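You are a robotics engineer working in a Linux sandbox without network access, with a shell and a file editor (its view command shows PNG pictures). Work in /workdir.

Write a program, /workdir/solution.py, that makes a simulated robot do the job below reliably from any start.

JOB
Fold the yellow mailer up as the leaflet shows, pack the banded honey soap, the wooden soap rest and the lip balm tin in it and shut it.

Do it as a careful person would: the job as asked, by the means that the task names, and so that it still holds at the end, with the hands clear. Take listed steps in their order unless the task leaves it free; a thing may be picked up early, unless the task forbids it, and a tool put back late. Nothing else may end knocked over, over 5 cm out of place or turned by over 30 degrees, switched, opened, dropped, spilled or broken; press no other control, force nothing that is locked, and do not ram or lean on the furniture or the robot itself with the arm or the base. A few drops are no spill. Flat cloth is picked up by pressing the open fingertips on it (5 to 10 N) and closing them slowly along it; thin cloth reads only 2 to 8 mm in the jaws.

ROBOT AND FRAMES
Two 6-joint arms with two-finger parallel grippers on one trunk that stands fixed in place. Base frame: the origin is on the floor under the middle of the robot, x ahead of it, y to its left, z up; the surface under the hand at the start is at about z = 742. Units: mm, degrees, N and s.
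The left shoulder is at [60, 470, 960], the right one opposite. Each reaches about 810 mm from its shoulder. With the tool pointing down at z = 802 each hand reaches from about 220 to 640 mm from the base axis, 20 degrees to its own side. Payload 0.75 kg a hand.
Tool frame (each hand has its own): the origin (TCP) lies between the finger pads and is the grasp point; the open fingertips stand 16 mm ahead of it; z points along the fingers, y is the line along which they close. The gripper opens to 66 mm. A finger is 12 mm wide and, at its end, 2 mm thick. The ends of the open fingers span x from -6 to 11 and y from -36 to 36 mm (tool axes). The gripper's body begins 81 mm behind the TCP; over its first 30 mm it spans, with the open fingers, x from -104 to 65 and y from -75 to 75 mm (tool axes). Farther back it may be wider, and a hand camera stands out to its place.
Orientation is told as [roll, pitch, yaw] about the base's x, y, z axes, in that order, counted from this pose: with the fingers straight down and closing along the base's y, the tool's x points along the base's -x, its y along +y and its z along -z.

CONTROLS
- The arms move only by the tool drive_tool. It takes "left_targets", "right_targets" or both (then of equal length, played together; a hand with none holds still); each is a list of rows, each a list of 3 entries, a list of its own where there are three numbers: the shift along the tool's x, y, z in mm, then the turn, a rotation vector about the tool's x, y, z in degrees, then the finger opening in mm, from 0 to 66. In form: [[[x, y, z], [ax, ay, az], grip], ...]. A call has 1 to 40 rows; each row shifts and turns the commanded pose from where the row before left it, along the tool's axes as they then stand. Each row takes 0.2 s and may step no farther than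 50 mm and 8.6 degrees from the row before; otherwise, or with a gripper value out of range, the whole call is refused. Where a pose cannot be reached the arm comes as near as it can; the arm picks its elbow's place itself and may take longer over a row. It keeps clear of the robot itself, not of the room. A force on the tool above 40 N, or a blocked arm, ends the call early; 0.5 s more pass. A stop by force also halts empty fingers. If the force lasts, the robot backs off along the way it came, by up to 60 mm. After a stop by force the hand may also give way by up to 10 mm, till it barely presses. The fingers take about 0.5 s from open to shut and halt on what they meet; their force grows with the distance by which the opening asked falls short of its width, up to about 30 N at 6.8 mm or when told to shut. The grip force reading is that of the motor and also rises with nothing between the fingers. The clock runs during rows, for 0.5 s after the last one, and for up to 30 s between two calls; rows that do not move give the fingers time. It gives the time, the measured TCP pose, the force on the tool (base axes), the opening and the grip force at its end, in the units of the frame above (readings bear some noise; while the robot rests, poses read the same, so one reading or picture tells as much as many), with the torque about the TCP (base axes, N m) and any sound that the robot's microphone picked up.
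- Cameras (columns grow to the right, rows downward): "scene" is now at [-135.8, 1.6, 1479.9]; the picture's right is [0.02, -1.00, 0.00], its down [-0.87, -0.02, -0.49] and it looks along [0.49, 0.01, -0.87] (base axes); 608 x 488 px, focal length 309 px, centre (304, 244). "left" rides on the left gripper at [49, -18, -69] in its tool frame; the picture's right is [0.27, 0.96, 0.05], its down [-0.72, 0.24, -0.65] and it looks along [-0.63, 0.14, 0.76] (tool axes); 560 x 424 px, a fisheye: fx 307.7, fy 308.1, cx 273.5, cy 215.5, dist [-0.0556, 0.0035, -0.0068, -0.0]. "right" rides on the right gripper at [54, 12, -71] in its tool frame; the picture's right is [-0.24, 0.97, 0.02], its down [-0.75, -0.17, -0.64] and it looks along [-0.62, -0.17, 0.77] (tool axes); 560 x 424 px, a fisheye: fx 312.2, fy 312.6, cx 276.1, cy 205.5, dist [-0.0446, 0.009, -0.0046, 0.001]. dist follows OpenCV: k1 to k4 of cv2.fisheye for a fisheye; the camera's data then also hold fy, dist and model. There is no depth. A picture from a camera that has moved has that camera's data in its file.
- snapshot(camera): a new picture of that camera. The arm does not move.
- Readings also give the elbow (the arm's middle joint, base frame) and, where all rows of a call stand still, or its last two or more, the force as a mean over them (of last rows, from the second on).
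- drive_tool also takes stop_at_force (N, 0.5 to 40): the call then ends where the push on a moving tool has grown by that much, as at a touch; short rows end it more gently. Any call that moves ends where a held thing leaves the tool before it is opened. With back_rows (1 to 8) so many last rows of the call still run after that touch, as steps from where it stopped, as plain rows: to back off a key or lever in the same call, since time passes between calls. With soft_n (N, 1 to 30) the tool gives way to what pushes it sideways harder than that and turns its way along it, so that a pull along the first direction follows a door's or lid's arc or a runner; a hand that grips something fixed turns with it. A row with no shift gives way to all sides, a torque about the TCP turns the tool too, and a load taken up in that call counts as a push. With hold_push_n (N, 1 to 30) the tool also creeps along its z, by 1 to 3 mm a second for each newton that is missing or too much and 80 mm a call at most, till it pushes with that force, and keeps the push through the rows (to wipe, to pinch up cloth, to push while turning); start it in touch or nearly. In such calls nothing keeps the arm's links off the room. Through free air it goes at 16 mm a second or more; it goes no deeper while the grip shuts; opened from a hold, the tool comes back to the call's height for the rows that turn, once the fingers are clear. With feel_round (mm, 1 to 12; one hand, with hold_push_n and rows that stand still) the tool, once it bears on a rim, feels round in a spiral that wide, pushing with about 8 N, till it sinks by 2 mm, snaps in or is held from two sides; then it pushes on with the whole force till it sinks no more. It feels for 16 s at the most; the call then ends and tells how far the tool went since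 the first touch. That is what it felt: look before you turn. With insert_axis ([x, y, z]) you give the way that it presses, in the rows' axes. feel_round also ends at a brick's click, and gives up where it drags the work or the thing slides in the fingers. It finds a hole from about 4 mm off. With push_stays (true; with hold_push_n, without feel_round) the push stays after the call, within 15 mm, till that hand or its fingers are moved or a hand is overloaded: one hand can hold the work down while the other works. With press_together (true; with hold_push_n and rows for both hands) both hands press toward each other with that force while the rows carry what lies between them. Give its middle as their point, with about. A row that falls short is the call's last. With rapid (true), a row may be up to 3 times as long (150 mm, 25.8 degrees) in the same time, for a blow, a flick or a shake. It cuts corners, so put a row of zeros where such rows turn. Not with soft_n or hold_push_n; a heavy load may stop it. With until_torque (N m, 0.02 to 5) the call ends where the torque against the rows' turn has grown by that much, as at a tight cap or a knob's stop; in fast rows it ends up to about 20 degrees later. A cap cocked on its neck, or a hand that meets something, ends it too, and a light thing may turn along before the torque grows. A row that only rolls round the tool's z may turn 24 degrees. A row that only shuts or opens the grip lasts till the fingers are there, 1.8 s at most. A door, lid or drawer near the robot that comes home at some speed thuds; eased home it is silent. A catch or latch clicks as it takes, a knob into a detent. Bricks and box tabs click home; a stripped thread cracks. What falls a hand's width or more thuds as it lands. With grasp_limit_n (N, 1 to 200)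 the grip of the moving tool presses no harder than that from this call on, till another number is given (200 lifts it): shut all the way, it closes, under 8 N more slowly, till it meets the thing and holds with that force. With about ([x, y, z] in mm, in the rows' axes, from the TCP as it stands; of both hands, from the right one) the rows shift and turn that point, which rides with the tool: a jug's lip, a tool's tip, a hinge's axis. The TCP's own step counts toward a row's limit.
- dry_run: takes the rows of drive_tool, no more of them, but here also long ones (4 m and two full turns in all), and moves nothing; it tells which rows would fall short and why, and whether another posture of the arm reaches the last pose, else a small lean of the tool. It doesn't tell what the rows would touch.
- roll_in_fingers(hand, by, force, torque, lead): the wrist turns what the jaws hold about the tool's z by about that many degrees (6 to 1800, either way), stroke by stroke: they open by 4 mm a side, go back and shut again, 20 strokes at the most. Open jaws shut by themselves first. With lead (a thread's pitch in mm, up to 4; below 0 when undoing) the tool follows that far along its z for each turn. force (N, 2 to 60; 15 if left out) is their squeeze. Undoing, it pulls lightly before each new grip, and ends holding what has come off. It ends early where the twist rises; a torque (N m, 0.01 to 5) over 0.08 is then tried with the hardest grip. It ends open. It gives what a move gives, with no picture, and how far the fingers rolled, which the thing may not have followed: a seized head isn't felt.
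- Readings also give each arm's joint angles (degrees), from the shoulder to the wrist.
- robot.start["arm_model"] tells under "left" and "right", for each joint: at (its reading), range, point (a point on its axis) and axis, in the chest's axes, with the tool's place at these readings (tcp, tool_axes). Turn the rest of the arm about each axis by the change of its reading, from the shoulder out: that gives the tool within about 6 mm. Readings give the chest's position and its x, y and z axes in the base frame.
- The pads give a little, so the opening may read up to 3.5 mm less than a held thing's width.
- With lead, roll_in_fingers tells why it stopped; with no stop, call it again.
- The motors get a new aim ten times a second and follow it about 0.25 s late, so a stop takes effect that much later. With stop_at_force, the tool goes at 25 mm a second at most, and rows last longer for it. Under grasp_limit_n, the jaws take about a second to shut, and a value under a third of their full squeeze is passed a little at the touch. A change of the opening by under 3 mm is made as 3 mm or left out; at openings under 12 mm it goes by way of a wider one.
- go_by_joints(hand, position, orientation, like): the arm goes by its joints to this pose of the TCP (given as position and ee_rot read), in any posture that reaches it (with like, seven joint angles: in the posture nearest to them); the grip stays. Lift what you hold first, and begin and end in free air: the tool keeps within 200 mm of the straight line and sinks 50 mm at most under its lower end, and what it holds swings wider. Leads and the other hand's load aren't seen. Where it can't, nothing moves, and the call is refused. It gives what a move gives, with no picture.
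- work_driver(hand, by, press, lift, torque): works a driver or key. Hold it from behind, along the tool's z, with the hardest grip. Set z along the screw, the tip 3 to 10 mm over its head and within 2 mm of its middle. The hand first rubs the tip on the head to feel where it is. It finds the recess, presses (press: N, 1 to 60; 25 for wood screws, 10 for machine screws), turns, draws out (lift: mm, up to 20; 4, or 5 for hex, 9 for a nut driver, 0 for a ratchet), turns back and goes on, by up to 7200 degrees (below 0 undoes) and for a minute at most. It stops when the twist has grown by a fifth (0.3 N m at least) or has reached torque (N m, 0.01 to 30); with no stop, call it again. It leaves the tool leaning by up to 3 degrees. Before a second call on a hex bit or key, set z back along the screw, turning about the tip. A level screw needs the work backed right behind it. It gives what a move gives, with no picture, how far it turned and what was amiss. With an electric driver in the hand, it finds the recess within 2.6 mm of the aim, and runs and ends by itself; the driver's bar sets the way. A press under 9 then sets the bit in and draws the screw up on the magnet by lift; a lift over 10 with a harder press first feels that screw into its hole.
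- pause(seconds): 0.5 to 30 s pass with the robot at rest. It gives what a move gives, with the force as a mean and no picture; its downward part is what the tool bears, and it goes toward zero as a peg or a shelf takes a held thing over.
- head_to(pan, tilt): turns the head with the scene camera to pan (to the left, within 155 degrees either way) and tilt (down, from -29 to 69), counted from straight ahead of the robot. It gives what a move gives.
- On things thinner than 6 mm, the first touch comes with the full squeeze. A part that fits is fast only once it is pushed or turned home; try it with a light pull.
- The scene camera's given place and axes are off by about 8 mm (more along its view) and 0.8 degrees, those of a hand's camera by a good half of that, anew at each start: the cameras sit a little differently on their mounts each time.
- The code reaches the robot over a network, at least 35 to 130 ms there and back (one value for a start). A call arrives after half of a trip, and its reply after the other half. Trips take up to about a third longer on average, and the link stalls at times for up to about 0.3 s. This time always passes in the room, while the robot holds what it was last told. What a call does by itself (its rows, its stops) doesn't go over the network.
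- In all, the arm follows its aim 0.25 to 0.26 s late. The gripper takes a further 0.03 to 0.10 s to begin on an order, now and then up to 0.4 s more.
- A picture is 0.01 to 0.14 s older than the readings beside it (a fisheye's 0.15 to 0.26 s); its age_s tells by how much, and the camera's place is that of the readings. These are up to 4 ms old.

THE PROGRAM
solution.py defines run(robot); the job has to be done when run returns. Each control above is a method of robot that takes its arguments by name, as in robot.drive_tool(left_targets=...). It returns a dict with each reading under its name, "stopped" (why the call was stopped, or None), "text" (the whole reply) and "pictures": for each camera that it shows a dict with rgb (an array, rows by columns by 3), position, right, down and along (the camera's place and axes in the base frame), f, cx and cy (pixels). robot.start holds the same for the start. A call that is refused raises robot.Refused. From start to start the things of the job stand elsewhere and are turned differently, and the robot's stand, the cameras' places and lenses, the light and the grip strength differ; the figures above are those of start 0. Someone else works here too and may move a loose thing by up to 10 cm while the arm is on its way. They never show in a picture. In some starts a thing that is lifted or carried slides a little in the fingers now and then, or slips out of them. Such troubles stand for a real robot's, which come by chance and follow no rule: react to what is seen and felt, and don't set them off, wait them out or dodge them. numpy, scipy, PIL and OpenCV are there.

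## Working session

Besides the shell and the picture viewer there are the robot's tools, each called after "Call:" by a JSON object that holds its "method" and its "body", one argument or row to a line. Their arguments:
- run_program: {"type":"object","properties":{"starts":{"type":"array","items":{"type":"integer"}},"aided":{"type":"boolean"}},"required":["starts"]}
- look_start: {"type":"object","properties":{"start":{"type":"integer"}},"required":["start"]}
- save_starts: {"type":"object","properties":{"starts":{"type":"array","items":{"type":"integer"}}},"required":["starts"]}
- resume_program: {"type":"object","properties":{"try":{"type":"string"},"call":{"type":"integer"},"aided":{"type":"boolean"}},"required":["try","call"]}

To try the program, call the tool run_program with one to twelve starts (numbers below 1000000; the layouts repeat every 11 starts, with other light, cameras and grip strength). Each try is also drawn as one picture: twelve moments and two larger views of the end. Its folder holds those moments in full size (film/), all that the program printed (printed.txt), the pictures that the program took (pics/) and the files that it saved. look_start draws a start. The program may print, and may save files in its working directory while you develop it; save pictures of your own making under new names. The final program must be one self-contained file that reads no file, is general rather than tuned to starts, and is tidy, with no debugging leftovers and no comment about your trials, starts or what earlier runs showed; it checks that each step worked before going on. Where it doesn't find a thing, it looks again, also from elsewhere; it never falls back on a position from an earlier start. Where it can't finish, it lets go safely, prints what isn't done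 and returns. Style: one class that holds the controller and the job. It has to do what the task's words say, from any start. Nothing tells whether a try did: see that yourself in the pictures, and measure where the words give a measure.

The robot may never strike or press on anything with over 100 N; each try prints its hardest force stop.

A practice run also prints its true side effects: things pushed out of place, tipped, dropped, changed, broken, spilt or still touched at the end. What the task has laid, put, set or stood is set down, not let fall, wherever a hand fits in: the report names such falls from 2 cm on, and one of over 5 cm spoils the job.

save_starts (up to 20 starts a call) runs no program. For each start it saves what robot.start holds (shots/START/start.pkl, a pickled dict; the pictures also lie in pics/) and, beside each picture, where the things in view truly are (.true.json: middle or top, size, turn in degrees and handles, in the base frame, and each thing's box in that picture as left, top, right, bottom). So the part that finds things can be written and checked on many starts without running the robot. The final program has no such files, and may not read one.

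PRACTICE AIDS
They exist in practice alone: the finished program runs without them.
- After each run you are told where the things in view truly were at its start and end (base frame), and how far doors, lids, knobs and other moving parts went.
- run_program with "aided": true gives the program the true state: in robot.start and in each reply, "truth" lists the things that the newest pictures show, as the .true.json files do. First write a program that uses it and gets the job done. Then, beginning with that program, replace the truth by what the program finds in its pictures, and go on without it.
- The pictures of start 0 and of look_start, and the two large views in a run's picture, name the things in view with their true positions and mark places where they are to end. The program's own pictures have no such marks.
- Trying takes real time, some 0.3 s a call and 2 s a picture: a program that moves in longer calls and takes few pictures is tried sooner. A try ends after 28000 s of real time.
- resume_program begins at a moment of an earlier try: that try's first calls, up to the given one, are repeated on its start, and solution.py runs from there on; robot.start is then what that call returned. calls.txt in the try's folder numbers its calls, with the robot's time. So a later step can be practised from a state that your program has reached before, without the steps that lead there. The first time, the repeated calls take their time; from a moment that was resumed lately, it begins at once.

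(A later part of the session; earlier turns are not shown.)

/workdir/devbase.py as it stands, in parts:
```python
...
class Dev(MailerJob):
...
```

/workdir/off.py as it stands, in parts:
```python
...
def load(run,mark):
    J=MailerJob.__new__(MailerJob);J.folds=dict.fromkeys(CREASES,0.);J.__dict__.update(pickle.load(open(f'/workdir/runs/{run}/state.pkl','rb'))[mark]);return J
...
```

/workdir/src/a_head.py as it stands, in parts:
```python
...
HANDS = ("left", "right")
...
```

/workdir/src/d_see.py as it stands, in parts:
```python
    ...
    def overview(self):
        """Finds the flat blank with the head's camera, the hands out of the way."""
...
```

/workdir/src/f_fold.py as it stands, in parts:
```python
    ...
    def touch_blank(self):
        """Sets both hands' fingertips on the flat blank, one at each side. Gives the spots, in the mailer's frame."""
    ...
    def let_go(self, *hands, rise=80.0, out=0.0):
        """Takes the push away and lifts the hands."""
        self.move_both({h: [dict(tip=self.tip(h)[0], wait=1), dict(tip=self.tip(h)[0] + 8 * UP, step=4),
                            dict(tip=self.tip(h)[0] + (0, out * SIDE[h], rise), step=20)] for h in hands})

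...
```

```bash
cd /workdir && cat build.py && cat e9.py && cat e11.py && cat devbase.py && cat q s chk.py
```

```text
import sys,glob,pickle,base64,zlib
s=''.join(open(f).read() for f in sorted(glob.glob('src/*.py')))
if len(sys.argv)>1:
    st=None
    if len(sys.argv)>2:
        st=pickle.load(open(f'runs/{sys.argv[2]}/state.pkl','rb'))[sys.argv[3]];print('resume',sys.argv[2],'call',st['ncalls'])
    s+='\n\nimport pickle,base64,zlib\nSTATE=pickle.loads(zlib.decompress(base64.b64decode(%r)))\n'%base64.b64encode(zlib.compress(pickle.dumps(st)))
    s+=open('hull.py').read()+open('devbase.py').read()+open(sys.argv[1]).read()
open('solution.py','w').write(s)
compile(s,'solution.py','exec')

def experiment(J):
    if not STATE: print('>> -1');J.lay_out();J.mark('0')
    else: J.locate(*HANDS)
    for what,act in list(J.stages())[1:][J.nstep:STOP[0]]:
        print('>>',J.nstep,what);act();J.nstep+=1;J.mark(str(J.nstep))
        if 'pack' in what and J.robot.T: thing_tr(J)
    print('DONE',J.nstep,{k:round(v) for k,v in J.true_folds().items() if abs(v-90)>5})

def experiment(J):
    if not STATE: print('>> -1');J.lay_out();J.mark('0')
    else: J.locate(*HANDS)
    for what,act in list(J.stages())[1:][J.nstep:STOP[0]]:
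        print('>>',J.nstep,what);act();J.nstep+=1;J.mark(str(J.nstep))
        if 'pack' in what and J.robot.T: thing_tr(J)
    print('DONE',J.nstep,{k:round(v) for k,v in J.true_folds().items() if abs(v-90)>5})
STOP[0]=2
import time,copy
np.set_printoptions(precision=1,suppress=True,linewidth=200)
DEVTRIES=4;STOP=[99];LOG=[];PICS=[];QUIET=['let_go','feel_card','park','aside','views_of_blank','unhand']
class Spy:
    def __init__(s,robot): s.r=robot;s.start=robot.start;s.Refused=robot.Refused;s.n=STATE['ncalls'] if STATE else 0;s.T={};s.fresh=set();s.eat(robot.start)
    def eat(s,r):
        for t in r.get('truth') or []: n=t['name'].replace('yellow mailer ','');s.T[n]=t;s.fresh.add(n)
    def __getattr__(s,k):
        def f(**kw):
            r=getattr(s.r,k)(**kw);s.n+=1;s.eat(r)
            ex=[l for l in r['text'].replace('; the commanded pose is now the measured one','').split('\n') if not l.startswith(('left_','right_','time','chest','head','left joints','right joints','taken','stops so far'))]
            if ex and k!='dry_run': print('  !!',s.n,k,ex)
            return r
        return f
class Dev(MailerJob):
    def __init__(s,robot):
        spy=Spy(robot)
        if STATE:
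            MailerJob.__init__(s,spy);s.__dict__.update({k:v for k,v in STATE.items() if k!='ncalls'});s.robot=spy
        else: MailerJob.__init__(s,spy)
        s.states={};s.views=[]
    def mark(s,name):
        s.states[name]=dict(copy.deepcopy({k:v for k,v in s.__dict__.items() if k not in('robot','states','views')}),ncalls=s.robot.n)
        s.states[name]['reading']={k:v for k,v in s.reading.items() if k not in('pictures','truth')}
        pickle.dump(s.states,open('state.pkl','wb'));print('== mark',name,'call',s.robot.n,'t',s.reading['time'])
    def look(s,c):
        v=MailerJob.look(s,c)
        s.views.append(dict({k:x for k,x in v.items() if not(isinstance(x,np.ndarray) and x.ndim>=2 and x.size>999 and k!='rgb')},n=s.robot.n,truth=copy.deepcopy(s.robot.T),state={k:copy.deepcopy(x) for k,x in s.__dict__.items() if k in('origin','yaw','size','zero','mount','folds')}))
        return v
    def true_pose(s):
        m=s.robot.T['yellow mailer'];return np.array(m['centre']),m['yaw']+90
    def true_frame(s):
        c,y=s.true_pose()
        if not hasattr(s,'toff'): s.toff=(s.origin-c,s.yaw-y)
        return c+s.toff[0],y+s.toff[1]
    def true_folds(s): return {n:t['now'] for n,t in s.robot.T.items() if n in CREASES}
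    def sync(s):
        o,s.yaw=s.true_frame();s.origin=np.r_[o[:2],s.origin[2]];s.folds.update(s.true_folds())
    def near(s,h):
        if not hasattr(s,'toff'): return ''
        keep=s.origin,s.yaw;s.origin,s.yaw=s.true_frame()
        r=near(s,h,*s.tip(h),s.reading[h+'_grip_width'],s.true_folds(),3);s.origin,s.yaw=keep;return r
    def je(s,h):
        q=s.read_joints(h);Jp=s.jacobian(h,q);R=s.forward(h,q)[1]
        ax=np.array([to_rotvec(s.forward(h,q+d)[1]@R.T) for d in np.eye(6)])
        tau=Jp.T@np.array(s.reading[h+'_wrist_force'])/1000+ax@(np.array(s.reading[h+'_moment'])-np.cross(R@TIP/1000,s.reading[h+'_wrist_force']))
        print('      je',np.array2string(s.command[h]-q-s.sag[h],precision=2),'tau',np.array2string(-tau,precision=2))
    def note(s,tag): s.tr(tag,getattr(s,'last',HANDS))
    verbose=1;both=0
    def move_both(s,st,step=30.,free=False,**o):
        import sys
        f=sys._getframe(1)
        while f.f_code.co_name in('move',): f=f.f_back
        try: MailerJob.move_both(s,st,step,free,**o)
        except Hindered: s.tr('HINDERED '+f.f_code.co_name);print('   apart',apart(s,*[(*s.tip(h),s.grip[h]) for h in HANDS]));raise
        if Dev.verbose and (not free or Dev.verbose>1 or max(np.linalg.norm(s.miss(h)) for h in st)>7) and f.f_code.co_name not in QUIET: s.tr(f.f_code.co_name[-9:],HANDS if Dev.both else list(st))
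    nstep=0
    def locate(s,*hands,worked=()):
        r=MailerJob.locate(s,*hands,worked=worked)
        for v in s.views[-1-len(hands):]: v.update(truth=copy.deepcopy(s.robot.T),toff=getattr(s,'toff',None),group=s.robot.n,step=s.nstep,worked=worked,loose=set(s.loose))
        ab=lambda n:''.join(w[0] for w in n.split()) if n!='lid' else n
        o=f'{s.robot.n} loc a{s.agreed:.2f} {s.origin[0]:.0f},{s.origin[1]:.0f},{s.yaw:.0f} '+' '.join(f'{ab(n)}{s.folds[n]:.0f}' for n in CREASES if n in worked or n in s.loose)
        if hasattr(s,'toff'):
            c,y=s.true_frame();e=np.r_[(s.origin-c)[:2],2*(s.yaw-y)];tf=s.true_folds()
            x=(f' {e}' if np.abs(e).max()>3 else '')+''.join(f' {ab(n)}{s.folds[n]:.0f}/{tf[n]:.0f}' for n in tf if abs(s.folds[n]-tf[n])>(4 if n in CREASES[:3] else 18))
            if x: o+=' VERR'+x
        print(o);return r
    def survey(s):
        MailerJob.survey(s);s.__dict__.pop('toff',None)
        if s.robot.T: s.true_frame()
        print('SURVEY',s.origin,round(s.yaw),s.size,s.robot.T and s.toff[0])
    def adjust(s,v,m): r=MailerJob.adjust(s,v,m);print('adjust',len(v),round(r,2));return r
    def pinpoint(s,h,t):
        r=MailerJob.pinpoint(s,h,t);o=f"{s.robot.n} pin {r['name'][-4:]} {t['score']:.2f}>{r['score']:.2f} {r['place']} y{r['yaw']:.0f} w{r['size'][1]:.0f}"
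        if hasattr(s,'toff'): u=true_thing(s,r['name']);o+=f" err{r['place']-u['place']} y{(r['yaw']-u['yaw']+90)%180-90:.0f} w{u['size'][1]}"
        print(o);return r
    def step(s,what,act,done,**k):
        n=[0]
        def a():
            n[0]+=1
            if n[0]>1: print('RETRY',what)
            if n[0]>DEVTRIES: raise Unfinished('dev stop')
            try: act()
            except Hindered as e: print(s.robot.n,'HINDERED:',e);raise
        MailerJob.step(s,what,a,done,**k)
    def send(s,plans,**o):
        r=MailerJob.send(s,plans,**o);s.last=list(plans)
        for h in plans:
            LOG.append((h,s.command[h],s.aim[h],s.read_joints(h),s.reading[h+'_wrist_force'],s.reading[h+'_moment'],s.drag[h],s.push[h]))
            if np.abs(s.read_joints(h)-s.command[h])[3:].max()>8: print('  WRIST',s.robot.n,h,s.read_joints(h)[3:],s.command[h][3:])
        return r
    def dump(s): pickle.dump(s.views,open('views.pkl','wb'));pickle.dump(LOG,open('log.pkl','wb'))
    def tr(s,tag='',hands=HANDS):
        T=s.robot.T;ab=lambda n:''.join(w[0] for w in n.split()) if n!='lid' else n
        out=f'{s.robot.n} {tag}:'
        for h in hands:
            out+=f" {h[0].upper()}{s.in_mailer(s.tip(h)[0]).round().astype(int)} m{(s.miss(h)@turn(2,s.yaw)).round().astype(int)} F{(np.array(s.reading[h+'_wrist_force'])@turn(2,s.yaw)).round().astype(int)} g{s.reading[h+'_grip_width']:.0f}:{s.reading[h+'_finger_force']:.0f} <{s.near(h)}>"
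        m=T.get('yellow mailer')
        if m and hasattr(s,'toff'):
            o,y=s.true_frame();out+=' '
            if np.abs(s.in_mailer(o)).max()>1.6 or abs(y-s.yaw)>.9 or m['tilt']: out+=f"box{s.in_mailer(o).round().astype(int)} y{y-s.yaw:.0f} t{m['tilt']} "
        last=Dev.__dict__.get('lastf',{})
        ch={n:t['now'] for n,t in sorted(T.items()) if 'now' in t and abs(t['now']-last.get(n,0))>1.5};Dev.lastf={**last,**ch}
        print(out+' '.join(f"{ab(n)}={x:.0f}" for n,x in ch.items()))
        s.robot.fresh=set()
def run(robot):
    J=Dev(robot)
    try: experiment(J)
    except Exception as e:
        import traceback;print('EXC',repr(e),[(f.name,f.line[:50]) for f in traceback.extract_tb(e.__traceback__)[1:]][-4:])
    finally: J.dump();print('.'+' '*2600)
def true_thing(J,n):
    t=J.robot.T[n];return dict(place=(np.array(t['centre'])+J.toff[0])[:2],yaw=t['yaw']+J.toff[1],size=t['size'],round='tin' in n)
def thing_tr(J):
    o,y=J.true_frame()
    for n in ('banded honey soap','wooden soap rest','lip balm tin'):
        t=J.robot.T.get(n)
        if t: print('  ',n[-4:],((np.array(t['centre'])+J.toff[0]-o)@turn(2,y)).round(),t['yaw']-round(y),t.get('tilt'),end='')
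    print()
#!/bin/bash
for d in $(ls -d /workdir/runs/* | tail -${1:-1}); do echo "## ${d##*/}"; awk '/^>> /{k=$2} /EXC|HINDERED|WRIST|RETRY|VERR|DONE|SURVEY/ || (/!!/ && !/held thing|click/){print k": "$0}' $d/printed.txt | sed 's/  */ /g; s/\[ /[/g; s/-0\b/0/g' | cut -c1-${2:-170} | head -${3:-14}; done
#!/bin/bash
# ./s run fromstep tostep [width]
awk -v a=$2 -v b=${3:-$2} '/^>> /{k=$2} k!="" && k>=a && k<=b && !/== mark/' /workdir/runs/$1/printed.txt | sed 's/  */ /g; s/\[ /[/g; s/ y0 t0//; s/ t0//; s/ <>//g; s/-0\b/0/g' | cut -c1-${4:-170}
import sys,glob
from PIL import Image,ImageDraw
R=sorted(d for a in sys.argv[1:] for d in glob.glob(f'runs/{a}*'))
n=6;rows=(len(R)+n-1)//n
W=Image.new('RGB',(280*min(n,len(R)),440*rows))
for k,d in enumerate(R):
    sc=sorted(glob.glob(d+'/pics/*_scene.png'))
    extra=open(d+'/printed.txt').read().count('after shutting the lid')
    for r,f in enumerate((sc[-3-3*extra],sc[-1])): W.paste(Image.open(f).convert('RGB').crop((250,185,390,295)).resize((280,220),Image.LANCZOS),(280*(k%n),440*(k//n)+220*r))
    ImageDraw.Draw(W).text((280*(k%n)+3,440*(k//n)+3),d[5:],fill=(255,0,0))
W.save('view/m.png')
```

```bash
cd /workdir && python3 chk.py 082; ls runs/082_start130 runs/082_start130/film
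```

```text
runs/082_start130:
calls.txt
film
film.png
pics
printed.txt
solution.py

runs/082_start130/film:
00_0s.png
01_6s.png
02_6s.png
03_6s.png
04_11s.png
05_17s.png
06_17s.png
07_24s.png
08_30s.png
09_36s.png
10_36s.png
11_40s.pngTraceback (most recent call last):
  File "/workdir/chk.py", line 9, in <module>
    for r,f in enumerate((sc[-3-3*extra],sc[-1])): W.paste(Image.open(f).convert('RGB').crop((250,185,390,295)).resize((280,220),Image.LANCZOS),(280*(k%n),440*(k//n)+220*r))
                          ~~^^^^^^^^^^^^
IndexError: list index out of range
```

```bash
cd /workdir && sed -i 's/enumerate((sc\[-3-3\*extra\],sc\[-1\]))/enumerate((sc[max(-3-3*extra,-len(sc))],sc[-1]))/' chk.py && python3 chk.py 082
cat > e12.py <<'EOF'

def experiment(J):
    QUIET.clear();Dev.verbose=2;Dev.both=1
    J.overview();print(J.origin,J.yaw,J.size)
    J.touch_blank()
    J.let_go(*HANDS)
    print('DONE')
EOF
python3 build.py e12.py
```

```text
(no output)
```

View /workdir/view/m.png

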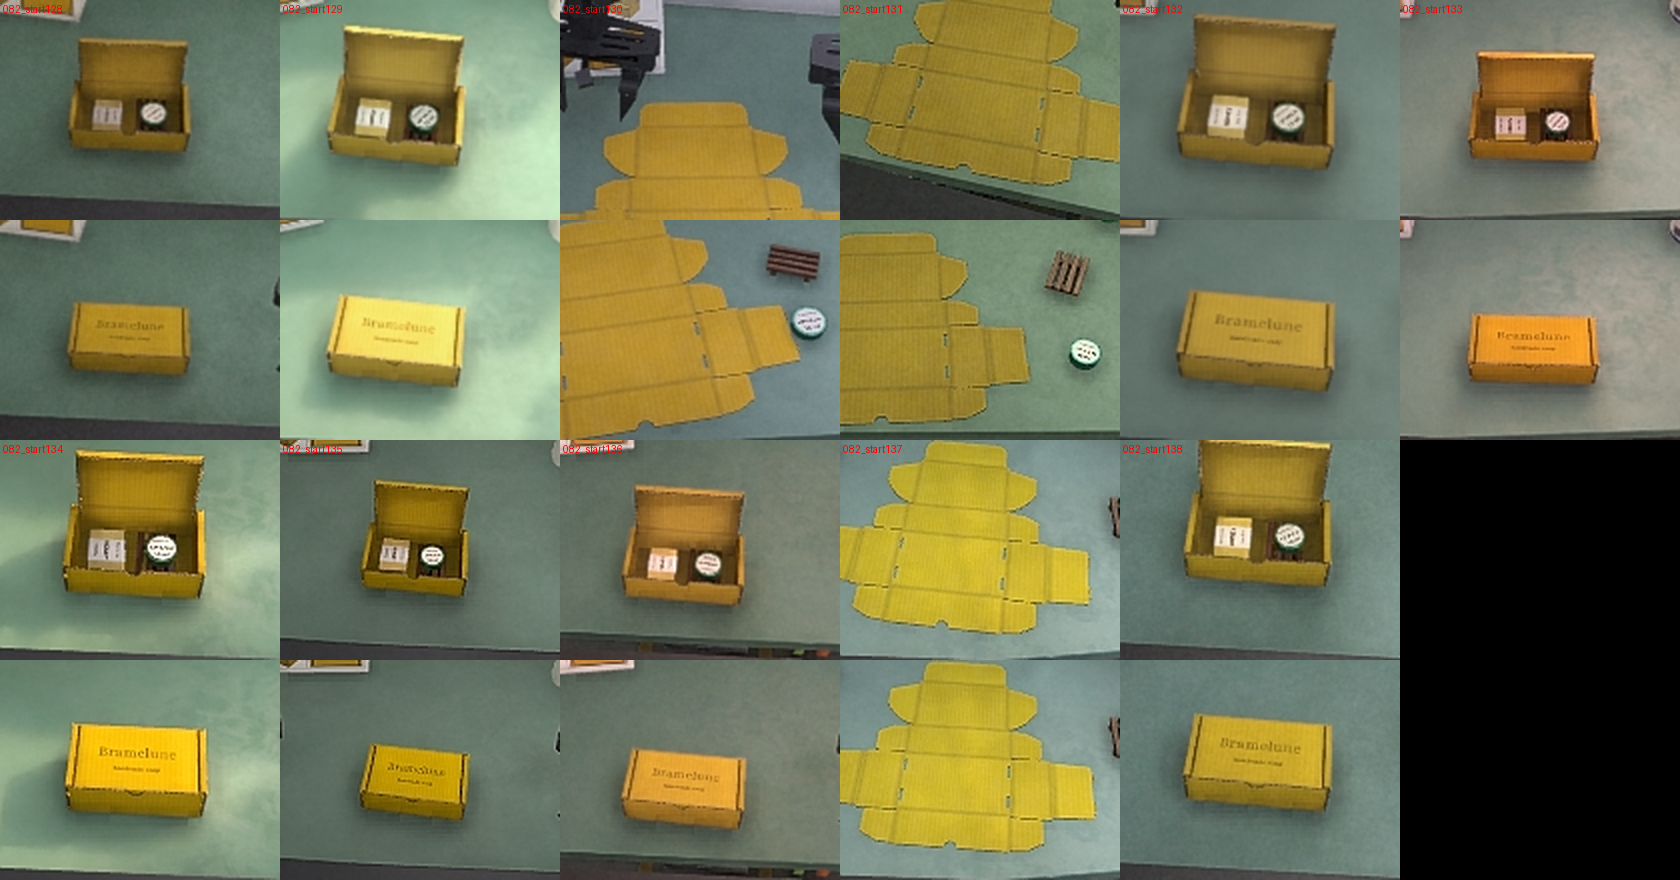

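Call:
{"method": "run_program", "body": {
  "starts": [130,131,112],
  "aided": true
}}

```text
start 130: the program ran to its end; ended at 20 s after 15 calls; force stops 0; side effects: none; picture: runs/083_start130/film.png
truly, at the start (base frame, mm): yellow mailer middle [364.0, 71.0, 732.0], turned -77.0 degrees; banded honey soap middle [410.0, 439.0, 742.0], turned 116.0 degrees; yellow mailer inside top [368.0, 72.0, 734.0], turned -77.0 degrees; wooden soap rest middle [544.0, -169.0, 740.0], turned -102.0 degrees; lip balm tin middle [427.0, -184.0, 739.0], turned -75.0 degrees; yellow mailer left outer wall middle [334.0, 205.0, 732.0], turned to -0.0 degrees (shut 90.0, open 0.0); yellow mailer left wall top middle [326.0, 238.0, 732.0], turned to 0.0 degrees (shut 90.0, open 0.0); yellow mailer left back ear middle [419.0, 214.0, 732.0], turned to 0.0 degrees (shut 90.0, open 0.0); yellow mailer left inner wall middle [319.0, 271.0, 732.0], turned to 0.0 degrees (shut 90.0, open 0.0); yellow mailer left front ear middle [253.0, 177.0, 732.0], turned to -0.0 degrees (shut 90.0, open 0.0); yellow mailer left lid wing middle [505.0, 224.0, 732.0], turned to 0.0 degrees (shut 90.0, open 0.0); yellow mailer back wall middle [448.0, 90.0, 732.0], turned to -0.0 degrees (shut 90.0, open 0.0); yellow mailer right front ear middle [310.0, -72.0, 732.0], turned to -0.0 degrees (shut 90.0, open 0.0); yellow mailer right wall top middle [402.0, -96.0, 732.0], turned to 0.0 degrees (shut 90.0, open 0.0); yellow mailer right outer wall middle [395.0, -63.0, 732.0], turned to 0.0 degrees (shut 90.0, open 0.0); yellow mailer right inner wall middle [410.0, -129.0, 732.0], turned to 0.0 degrees (shut 90.0, open 0.0)
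truly, at the end (base frame, mm): yellow mailer middle [366.0, 72.0, 732.0], turned -77.0 degrees; banded honey soap middle [410.0, 439.0, 742.0], turned 116.0 degrees; yellow mailer inside top [370.0, 73.0, 734.0], turned -77.0 degrees; wooden soap rest middle [544.0, -169.0, 740.0], turned -102.0 degrees; lip balm tin middle [427.0, -184.0, 739.0], turned -75.0 degrees; yellow mailer right outer wall middle [397.0, -62.0, 732.0], turned to 0.0 degrees (shut 90.0, open 0.0); yellow mailer left outer wall middle [335.0, 205.0, 732.0], turned to -0.0 degrees (shut 90.0, open 0.0); yellow mailer left wall top middle [327.0, 239.0, 732.0], turned to 0.2 degrees (shut 90.0, open 0.0); yellow mailer right wall top middle [405.0, -95.0, 732.0], turned to 0.0 degrees (shut 90.0, open 0.0); yellow mailer left inner wall middle [319.0, 271.0, 733.0], turned to -0.0 degrees (shut 90.0, open 0.0); yellow mailer right back ear middle [477.0, -33.0, 732.0], turned to 0.0 degrees (shut 90.0, open 0.0); yellow mailer right inner wall middle [412.0, -128.0, 732.0], turned to -0.0 degrees (shut 90.0, open 0.0); yellow mailer left back ear middle [419.0, 215.0, 732.0], turned to 0.0 degrees (shut 90.0, open 0.0); yellow mailer right front ear middle [312.0, -72.0, 732.0], turned to 0.0 degrees (shut 90.0, open 0.0); yellow mailer left front ear middle [254.0, 176.0, 732.0], turned to 0.0 degrees (shut 90.0, open 0.0); yellow mailer back wall middle [450.0, 91.0, 732.0], turned to -0.0 degrees (shut 90.0, open 0.0)
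truly, parts that move: yellow mailer left outer wall turns from 90 (shut) to 0 (open) degrees: -0 at the start, -0 to -0 on the way, -0 at the end; yellow mailer left wall top turns from 90 (shut) to 0 (open) degrees: 0 at the start, 0 to 0.2 on the way, 0.2 at the end; yellow mailer left back ear turns from 90 (shut) to 0 (open) degrees: 0 at the start, 0 to 0 on the way, 0 at the end; yellow mailer left inner wall turns from 90 (shut) to 0 (open) degrees: 0 at the start, 0 to 0 on the way, -0 at the end; yellow mailer left front ear turns from 90 (shut) to 0 (open) degrees: -0 at the start, -0 to -0 on the way, 0 at the end; yellow mailer left lid wing turns from 90 (shut) to 0 (open) degrees: 0 at the start, 0 to 0 on the way, 0 at the end; yellow mailer back wall turns from 90 (shut) to 0 (open) degrees: -0 at the start, -0 to -0 on the way, -0 at the end; yellow mailer right front ear turns from 90 (shut) to 0 (open) degrees: -0 at the start, -0 to -0 on the way, 0 at the end

start 131: the program ran to its end; ended at 21 s after 15 calls; force stops 0; side effects: none; picture: runs/083_start131/film.png
truly, at the start (base frame, mm): yellow mailer middle [368.0, 118.0, 733.0], turned -85.0 degrees; banded honey soap middle [434.0, 523.0, 742.0], turned 175.0 degrees; yellow mailer inside top [373.0, 118.0, 734.0], turned -85.0 degrees; wooden soap rest middle [546.0, -174.0, 740.0], turned -18.0 degrees; lip balm tin middle [383.0, -188.0, 741.0], turned -109.0 degrees; yellow mailer right inner wall middle [384.0, -73.0, 733.0], turned to 0.0 degrees (shut 90.0, open 0.0); yellow mailer right wall top middle [382.0, -43.0, 733.0], turned to 0.0 degrees (shut 90.0, open 0.0); yellow mailer right front ear middle [297.0, -12.0, 733.0], turned to -0.0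 degrees (shut 90.0, open 0.0); yellow mailer right outer wall middle [379.0, -12.0, 733.0], turned to -0.0 degrees (shut 90.0, open 0.0); yellow mailer right back ear middle [460.0, 2.0, 733.0], turned to 0.0 degrees (shut 90.0, open 0.0); yellow mailer left back ear middle [440.0, 248.0, 733.0], turned to 0.0 degrees (shut 90.0, open 0.0); yellow mailer left wall top middle [355.0, 279.0, 733.0], turned to 0.0 degrees (shut 90.0, open 0.0); yellow mailer left inner wall middle [353.0, 310.0, 733.0], turned to 0.0 degrees (shut 90.0, open 0.0); yellow mailer left outer wall middle [358.0, 248.0, 733.0], turned to -0.0 degrees (shut 90.0, open 0.0); yellow mailer left lid wing middle [524.0, 243.0, 733.0], turned to 0.0 degrees (shut 90.0, open 0.0); yellow mailer front wall middle [286.0, 111.0, 733.0], turned to 0.0 degrees (shut 90.0, open 0.0)
truly, at the end (base frame, mm): yellow mailer middle [369.0, 118.0, 733.0], turned -85.0 degrees; banded honey soap middle [434.0, 523.0, 742.0], turned 175.0 degrees; yellow mailer inside top [373.0, 119.0, 734.0], turned -85.0 degrees; wooden soap rest middle [546.0, -174.0, 740.0], turned -18.0 degrees; lip balm tin middle [383.0, -188.0, 741.0], turned -109.0 degrees; yellow mailer right outer wall middle [379.0, -12.0, 733.0], turned to -0.0 degrees (shut 90.0, open 0.0); yellow mailer left outer wall middle [358.0, 248.0, 733.0], turned to -0.0 degrees (shut 90.0, open 0.0); yellow mailer left wall top middle [356.0, 279.0, 733.0], turned to 0.2 degrees (shut 90.0, open 0.0); yellow mailer right wall top middle [382.0, -43.0, 733.0], turned to 0.0 degrees (shut 90.0, open 0.0); yellow mailer left inner wall middle [353.0, 310.0, 733.0], turned to -0.0 degrees (shut 90.0, open 0.0); yellow mailer right inner wall middle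 [384.0, -73.0, 733.0], turned to 0.0 degrees (shut 90.0, open 0.0); yellow mailer right front ear middle [297.0, -11.0, 733.0], turned to 0.0 degrees (shut 90.0, open 0.0); yellow mailer left front ear middle [277.0, 235.0, 733.0], turned to 0.0 degrees (shut 90.0, open 0.0); yellow mailer right back ear middle [460.0, 2.0, 733.0], turned to 0.0 degrees (shut 90.0, open 0.0); yellow mailer left back ear middle [440.0, 248.0, 733.0], turned to 0.0 degrees (shut 90.0, open 0.0); yellow mailer front wall middle [286.0, 112.0, 733.0], turned to 0.0 degrees (shut 90.0, open 0.0)
truly, parts that move: yellow mailer right inner wall turns from 90 (shut) to 0 (open) degrees: 0 at the start, 0 to 0 on the way, 0 at the end; yellow mailer right wall top turns from 90 (shut) to 0 (open) degrees: 0 at the start, 0 to 0 on the way, 0 at the end; yellow mailer right front ear turns from 90 (shut) to 0 (open) degrees: -0 at the start, -0 to -0 on the way, 0 at the end; yellow mailer right outer wall turns from 90 (shut) to 0 (open) degrees: -0 at the start, -0 to -0 on the way, -0 at the end; yellow mailer right back ear turns from 90 (shut) to 0 (open) degrees: 0 at the start, 0 to 0 on the way, 0 at the end; yellow mailer left back ear turns from 90 (shut) to 0 (open) degrees: 0 at the start, 0 to 0 on the way, 0 at the end; yellow mailer left wall top turns from 90 (shut) to 0 (open) degrees: 0 at the start, 0 to 0.2 on the way, 0.2 at the end; yellow mailer left inner wall turns from 90 (shut) to 0 (open) degrees: 0 at the start, 0 to 0 on the way, -0 at the end

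start 112: the program ran to its end; ended at 20 s after 14 calls; force stops 0; side effects: none; picture: runs/083_start112/film.png
truly, at the start (base frame, mm): yellow mailer middle [325.0, -34.0, 741.0], turned -122.0 degrees; banded honey soap middle [470.0, 340.0, 750.0], turned -89.0 degrees; yellow mailer inside top [328.0, -37.0, 742.0], turned -122.0 degrees; wooden soap rest middle [403.0, -341.0, 748.0], turned -111.0 degrees; lip balm tin middle [329.0, -299.0, 748.0], turned -118.0 degrees; yellow mailer left front ear middle [314.0, 110.0, 741.0], turned to -0.0 degrees (shut 90.0, open 0.0); yellow mailer left outer wall middle [392.0, 73.0, 741.0], turned to -0.0 degrees (shut 90.0, open 0.0); yellow mailer left wall top middle [410.0, 103.0, 741.0], turned to 0.0 degrees (shut 90.0, open 0.0); yellow mailer left inner wall middle [428.0, 131.0, 741.0], turned to 0.0 degrees (shut 90.0, open 0.0); yellow mailer front wall middle [252.0, 11.0, 741.0], turned to 0.0 degrees (shut 90.0, open 0.0); yellow mailer right back ear middle [335.0, -178.0, 741.0], turned to 0.0 degrees (shut 90.0, open 0.0); yellow mailer left back ear middle [459.0, 20.0, 741.0], turned to 0.0 degrees (shut 90.0, open 0.0); yellow mailer right lid wing middle [414.0, -216.0, 741.0], turned to 0.0 degrees (shut 90.0, open 0.0); yellow mailer right wall top middle [240.0, -171.0, 741.0], turned to 0.0 degrees (shut 90.0, open 0.0); yellow mailer right inner wall middle [222.0, -200.0, 741.0], turned to 0.0 degrees (shut 90.0, open 0.0); yellow mailer right outer wall middle [258.0, -142.0, 741.0], turned to -0.0 degrees (shut 90.0, open 0.0)
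truly, at the end (base frame, mm): yellow mailer middle [325.0, -34.0, 741.0], turned -122.0 degrees; banded honey soap middle [470.0, 340.0, 750.0], turned -89.0 degrees; yellow mailer inside top [328.0, -36.0, 742.0], turned -122.0 degrees; wooden soap rest middle [403.0, -341.0, 748.0], turned -111.0 degrees; lip balm tin middle [329.0, -299.0, 748.0], turned -118.0 degrees; yellow mailer left outer wall middle [392.0, 74.0, 741.0], turned to -0.0 degrees (shut 90.0, open 0.0); yellow mailer right back ear middle [336.0, -178.0, 741.0], turned to 0.0 degrees (shut 90.0, open 0.0); yellow mailer left wall top middle [410.0, 103.0, 741.0], turned to 0.2 degrees (shut 90.0, open 0.0); yellow mailer left inner wall middle [428.0, 132.0, 741.0], turned to -0.0 degrees (shut 90.0, open 0.0); yellow mailer left back ear middle [459.0, 20.0, 741.0], turned to 0.0 degrees (shut 90.0, open 0.0); yellow mailer right outer wall middle [258.0, -142.0, 741.0], turned to 0.0 degrees (shut 90.0, open 0.0); yellow mailer left front ear middle [314.0, 110.0, 741.0], turned to 0.0 degrees (shut 90.0, open 0.0); yellow mailer right lid wing middle [414.0, -216.0, 741.0], turned to 0.0 degrees (shut 90.0, open 0.0); yellow mailer right wall top middle [240.0, -171.0, 741.0], turned to -0.0 degrees (shut 90.0, open 0.0); yellow mailer back wall middle [399.0, -80.0, 741.0], turned to -0.0 degrees (shut 90.0, open 0.0); yellow mailer right inner wall middle [222.0, -200.0, 741.0], turned to -0.0 degrees (shut 90.0, open 0.0)
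truly, parts that move: yellow mailer left front ear turns from 90 (shut) to 0 (open) degrees: -0 at the start, -0 to -0 on the way, 0 at the end; yellow mailer left outer wall turns from 90 (shut) to 0 (open) degrees: -0 at the start, -0 to -0 on the way, -0 at the end; yellow mailer left wall top turns from 90 (shut) to 0 (open) degrees: 0 at the start, 0 to 0.2 on the way, 0.2 at the end; yellow mailer left inner wall turns from 90 (shut) to 0 (open) degrees: 0 at the start, 0 to 0 on the way, -0 at the end; yellow mailer front wall turns from 90 (shut) to 0 (open) degrees: 0 at the start, 0 to 0 on the way, 0 at the end; yellow mailer right back ear turns from 90 (shut) to 0 (open) degrees: 0 at the start, 0 to 0 on the way, 0 at the end; yellow mailer left back ear turns from 90 (shut) to 0 (open) degrees: 0 at the start, 0 to 0 on the way, 0 at the end; yellow mailer right lid wing turns from 90 (shut) to 0 (open) degrees: 0 at the start, 0 to 0 on the way, 0 at the end
```

```bash
cd /workdir && for s in 130 131 112; do sed 's/  */ /g; s/\[ /[/g' runs/083_start$s/printed.txt | cut -c1-200; done; python3 - <<'EOF'
import pickle,numpy as np
np.set_printoptions(precision=2,suppress=True,linewidth=200)
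L=pickle.load(open('/workdir/runs/083_start130/log.pkl','rb'))
for h,c,a,r,F,M,d,p in L: print(h[0],r,c-r,F,M)
EOF
```

```text
1 park: L[-64 371 292] m[-4 1 4] F[2 0 0] g66:0 <> R[-63 -371 290] m[-3 -1 2] F[2 1 0] g66:0 <>
[357.6 82.7 742. ] 13.284274370763049 [215.3 113.4 62.9]
5 uch_blank: L[16 138 31] m[1 -1 -1] F[1 0 1] g0:18 <> R[12 -137 33] m[-3 2 1] F[0 1 1] g0:18 <>
6 feel_card: L[15 139 27] m[0 0 0] F[0 0 2] g0:18 <> R[12 -138 24] m[-3 1 -3] F[-1 -1 0] g0:18 <>
7 feel_card: L[15 138 22] m[0 -1 0] F[0 0 1] g0:18 <> R[12 -138 20] m[-3 1 -2] F[0 -1 2] g0:18 <>
8 feel_card: L[15 139 16] m[0 0 -1] F[0 1 0] g0:18 <> R[12 -138 14] m[-3 1 -3] F[-2 -2 1] g0:18 <>
9 feel_card: L[15 138 12] m[0 -1 0] F[0 -1 1] g0:18 <> R[13 -137 10] m[-2 2 -2] F[0 0 1] g0:18 <>
10 feel_card: L[15 138 7] m[0 -1 0] F[1 0 2] g0:17 <> R[13 -138 3] m[-2 1 -4] F[-2 0 1] g0:18 <>
11 feel_card: L[15 139 2] m[0 -1 0] F[0 0 0] g0:18 <> R[13 -138 -2] m[-2 1 -4] F[-1 -1 0] g0:18 <>
12 feel_card: L[15 138 -3] m[0 -1 0] F[0 0 1] g0:18 <> R[12 -138 -5] m[-3 1 -2] F[-2 -1 1] g0:18 <>
13 feel_card: L[14 139 -9] m[-1 0 -1] F[-2 4 7] g0:18 <> R[13 -138 -6] m[-2 2 2] F[-8 -7 10] g0:18 <>
14 feel_card: L[14 139 -9] m[-1 0 4] F[-3 7 17] g0:18 <> R[15 -138 -7] m[0 1 6] F[-10 -8 16] g0:18 <>
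15 let_go: L[13 140 73] m[-2 0 2] F[-1 0 -2] g0:18 <> R[14 -138 68] m[-1 0 -5] F[2 0 -2] g0:18 <>
DONE
. 
1 park: L[-63 372 290] m[-3 2 2] F[1 0 1] g66:0 <> R[-63 -370 291] m[-3 0 3] F[2 1 1] g66:0 <>
[348.6 128. 742. ] 5.149704393451674 [202.9 108.1 54.3]
5 uch_blank: L[17 130 32] m[2 2 0] F[1 0 1] g0:20 <> R[14 -127 31] m[-1 2 -1] F[1 1 1] g0:19 <>
6 feel_card: L[16 129 27] m[1 0 0] F[0 0 1] g0:20 <> R[14 -127 27] m[-1 2 0] F[1 2 1] g0:19 <>
7 feel_card: L[16 130 22] m[1 1 0] F[0 0 0] g0:20 <> R[15 -126 24] m[0 3 2] F[1 1 1] g0:19 <>
8 feel_card: L[16 129 17] m[1 1 0] F[0 0 1] g0:19 <> R[15 -126 18] m[0 2 1] F[1 0 2] g0:19 <>
9 feel_card: L[16 130 11] m[1 1 -1] F[0 0 0] g0:20 <> R[15 -127 13] m[0 2 1] F[0 2 1] g0:18 <>
10 feel_card: L[16 129 7] m[1 1 0] F[0 -1 1] g0:20 <> R[14 -128 6] m[-1 1 -1] F[-2 -1 1] g0:19 <>
11 feel_card: L[16 130 1] m[1 1 -1] F[0 -1 1] g0:20 <> R[13 -129 -1] m[-2 -1 -3] F[-2 -3 0] g0:18 <>
12 feel_card: L[15 129 -4] m[0 1 -1] F[1 0 1] g0:19 <> R[14 -128 -4] m[-1 1 -1] F[-1 -1 1] g0:19 <>
13 feel_card: L[15 130 -9] m[0 1 -1] F[0 2 5] g0:20 <> R[13 -129 -8] m[-2 0 0] F[-4 -5 4] g0:19 <>
14 feel_card: L[15 130 -9] m[0 1 4] F[-6 8 21] g0:20 <> R[15 -127 -8] m[0 2 5] F[-4 -5 8] g0:19 <>
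15 let_go: L[15 128 72] m[1 -2 1] F[0 0 -1] g0:20 <> R[15 -126 69] m[0 1 -3] F[0 1 -2] g0:19 <>
DONE
. 
1 park: L[-63 372 289] m[-3 2 1] F[1 -1 0] g66:0 <> R[-63 -370 291] m[-3 0 3] F[2 2 0] g66:0 <>
[318. -29.4 742. ] -31.332132841479954 [193.8 111.5 63. ]
5 uch_blank: L[16 126 33] m[1 -3 1] F[0 -1 1] g0:25 <> R[89 -109 30] m[2 0 -2] F[1 0 1] g0:26 <>
6 feel_card: L[15 126 27] m[0 -2 0] F[1 0 2] g0:25 <> R[88 -109 26] m[1 0 -1] F[-1 1 1] g0:25 <>
7 feel_card: L[15 126 22] m[0 -2 0] F[1 0 0] g0:25 <> R[88 -109 21] m[1 0 -1] F[1 0 1] g0:25 <>
8 feel_card: L[14 127 16] m[-1 -2 -1] F[0 1 0] g0:24 <> R[88 -109 16] m[1 0 -1] F[0 0 1] g0:25 <>
9 feel_card: L[15 126 13] m[0 -2 1] F[1 0 1] g0:25 <> R[88 -109 11] m[1 0 -1] F[-1 0 1] g0:25 <>
10 feel_card: L[15 126 7] m[0 -2 0] F[0 -1 0] g0:24 <> R[88 -110 7] m[1 -1 0] F[0 2 1] g0:25 <>
11 feel_card: L[15 126 2] m[0 -2 0] F[1 0 1] g0:25 <> R[88 -110 1] m[0 -1 -1] F[-1 -1 1] g0:25 <>
12 feel_card: L[14 126 -1] m[-1 -2 2] F[-3 1 6] g0:25 <> R[88 -110 1] m[1 -1 4] F[0 -6 14] g0:26 <>
13 feel_card: L[15 126 -1] m[0 -2 7] F[-8 3 20] g0:24 <> R[88 -110 1] m[1 -1 9] F[-2 -12 26] g0:25 <>
14 let_go: L[12 126 76] m[-2 -1 -3] F[1 0 -1] g0:25 <> R[88 -110 81] m[0 0 1] F[0 1 -2] g0:25 <>
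DONE
. 
l [-23.45 -21.2  113.44  -0.35  87.14  21.87] [-0.18 -0.14  0.31  0.2  -0.02 -0.32] [2.5, -0.1, 0.0] [0.01, -0.06, 0.0]
r [ 23.11 -21.19 113.69   0.68  86.59 -21.63] [ 0.52 -0.15  0.06 -0.68  0.54  0.09] [1.7, 0.8, 0.3] [0.04, -0.07, -0.02]
l [-41.39  23.72 113.87   0.1   42.34 -41.86] [-0.16  0.43  0.71 -0.04 -0.47 -0.04] [0.7, -0.2, 0.6] [0.02, 0.0, 0.0]
r [50.94 50.07 62.77 -0.22 67.25 50.93] [ 0.01  0.81  0.13 -0.18 -0.25  0.04] [-0.3, 1.0, 1.3] [-0.05, 0.06, 0.01]
l [-41.34  24.09 114.31   0.09  41.38 -41.81] [-0.16  0.64  0.53 -0.09 -0.3   0.23] [0.0, -0.4, 1.6] [0.02, 0.04, 0.0]
r [50.91 50.91 62.91 -0.19 66.56 50.89] [-0.21  0.54  0.01 -0.08 -0.19 -0.16] [-0.5, -1.5, 0.4] [-0.08, 0.07, 0.02]
l [-41.37  24.91 114.29   0.09  40.58 -41.83] [-0.13  0.54  0.62 -0.09 -0.3   0.26] [-0.3, 0.1, 1.0] [0.07, 0.05, -0.02]
r [50.84 51.34 62.84 -0.19 66.19 50.92] [-0.14  0.59  0.17 -0.08 -0.39 -0.19] [0.3, -0.6, 1.6] [-0.05, 0.07, -0.02]
l [-41.31  25.79 114.34   0.    39.88 -41.71] [-0.19  0.4   0.63  0.   -0.38  0.13] [0.1, 0.6, 0.2] [0.05, 0.02, -0.01]
r [50.86 52.02 62.8  -0.25 65.78 50.96] [-0.15  0.4   0.27 -0.02 -0.54 -0.23] [-1.3, -1.9, 1.2] [-0.03, 0.05, 0.0]
l [-41.37  26.33 114.43   0.09  39.02 -41.85] [-0.12  0.6   0.57 -0.09 -0.31  0.27] [0.2, -0.5, 1.4] [0.05, 0.04, -0.05]
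r [50.82 52.41 62.88 -0.14 64.87 50.88] [-0.12  0.51  0.25 -0.13 -0.18 -0.16] [-0.1, 0.0, 0.6] [-0.03, 0.05, -0.01]
l [-41.35  27.1  114.42   0.09  38.27 -41.83] [-0.14  0.58  0.61 -0.09 -0.32  0.26] [0.8, 0.4, 1.7] [0.03, 0.04, 0.0]
r [50.81 53.17 62.73 -0.18 64.61 50.89] [-0.11  0.26  0.42 -0.09 -0.46 -0.17] [-1.8, -0.6, 0.6] [-0.06, 0.08, 0.01]
l [-41.43  28.05 114.32   0.12  37.7  -41.93] [-0.06  0.39  0.72 -0.12 -0.53  0.36] [-0.1, -0.3, 0.4] [0.05, 0.05, -0.04]
r [50.82 53.61 62.91 -0.2  63.85 50.91] [-0.12  0.34  0.25 -0.07 -0.24 -0.19] [-1.1, -1.2, 0.3] [-0.03, 0.08, -0.02]
l [-41.43  28.79 114.32   0.11  36.81 -41.92] [-0.06  0.42  0.67 -0.11 -0.39  0.35] [-0.3, -0.1, 1.1] [0.06, 0.05, -0.05]
r [50.82 54.08 62.74 -0.18 63.69 50.9 ] [-0.12  0.4   0.37 -0.09 -0.59 -0.18] [-1.3, -1.8, 0.8] [-0.01, 0.04, -0.01]
l [-41.45  29.56 114.4    0.14  36.25 -41.96] [-0.05  0.42  0.48 -0.14 -0.58  0.39] [-2.8, 3.0, 6.8] [0.08, 0.04, 0.04]
r [50.86 54.35 62.42 -0.27 63.68 50.88] [-0.16  0.67  0.55 -0.   -1.09 -0.16] [-6.1, -8.2, 9.8] [-0.05, 0.11, 0.03]
l [-41.4   29.63 114.34   0.14  36.23 -41.91] [-0.1   1.13  0.35 -0.14 -1.3   0.34] [-4.6, 6.6, 17.0] [0.13, 0.1, 0.04]
r [50.75 54.62 61.97 -0.27 63.86 50.57] [-0.04  0.96  0.77 -0.   -1.77  0.16] [-8.2, -10.4, 16.4] [-0.09, 0.21, 0.06]
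l [-41.59  17.65 113.51   0.08  48.63 -41.84] [ 0.05 -0.5  -0.69 -0.08  0.26  0.22] [-0.8, -0.2, -1.8] [-0.01, -0.05, 0.02]
r [50.71 47.66 60.29 -0.09 72.63 50.83] [ 0.13 -1.59 -0.23 -0.18  0.17  0.02] [1.6, 0.1, -2.0] [0.07, -0.04, 0.0]
```

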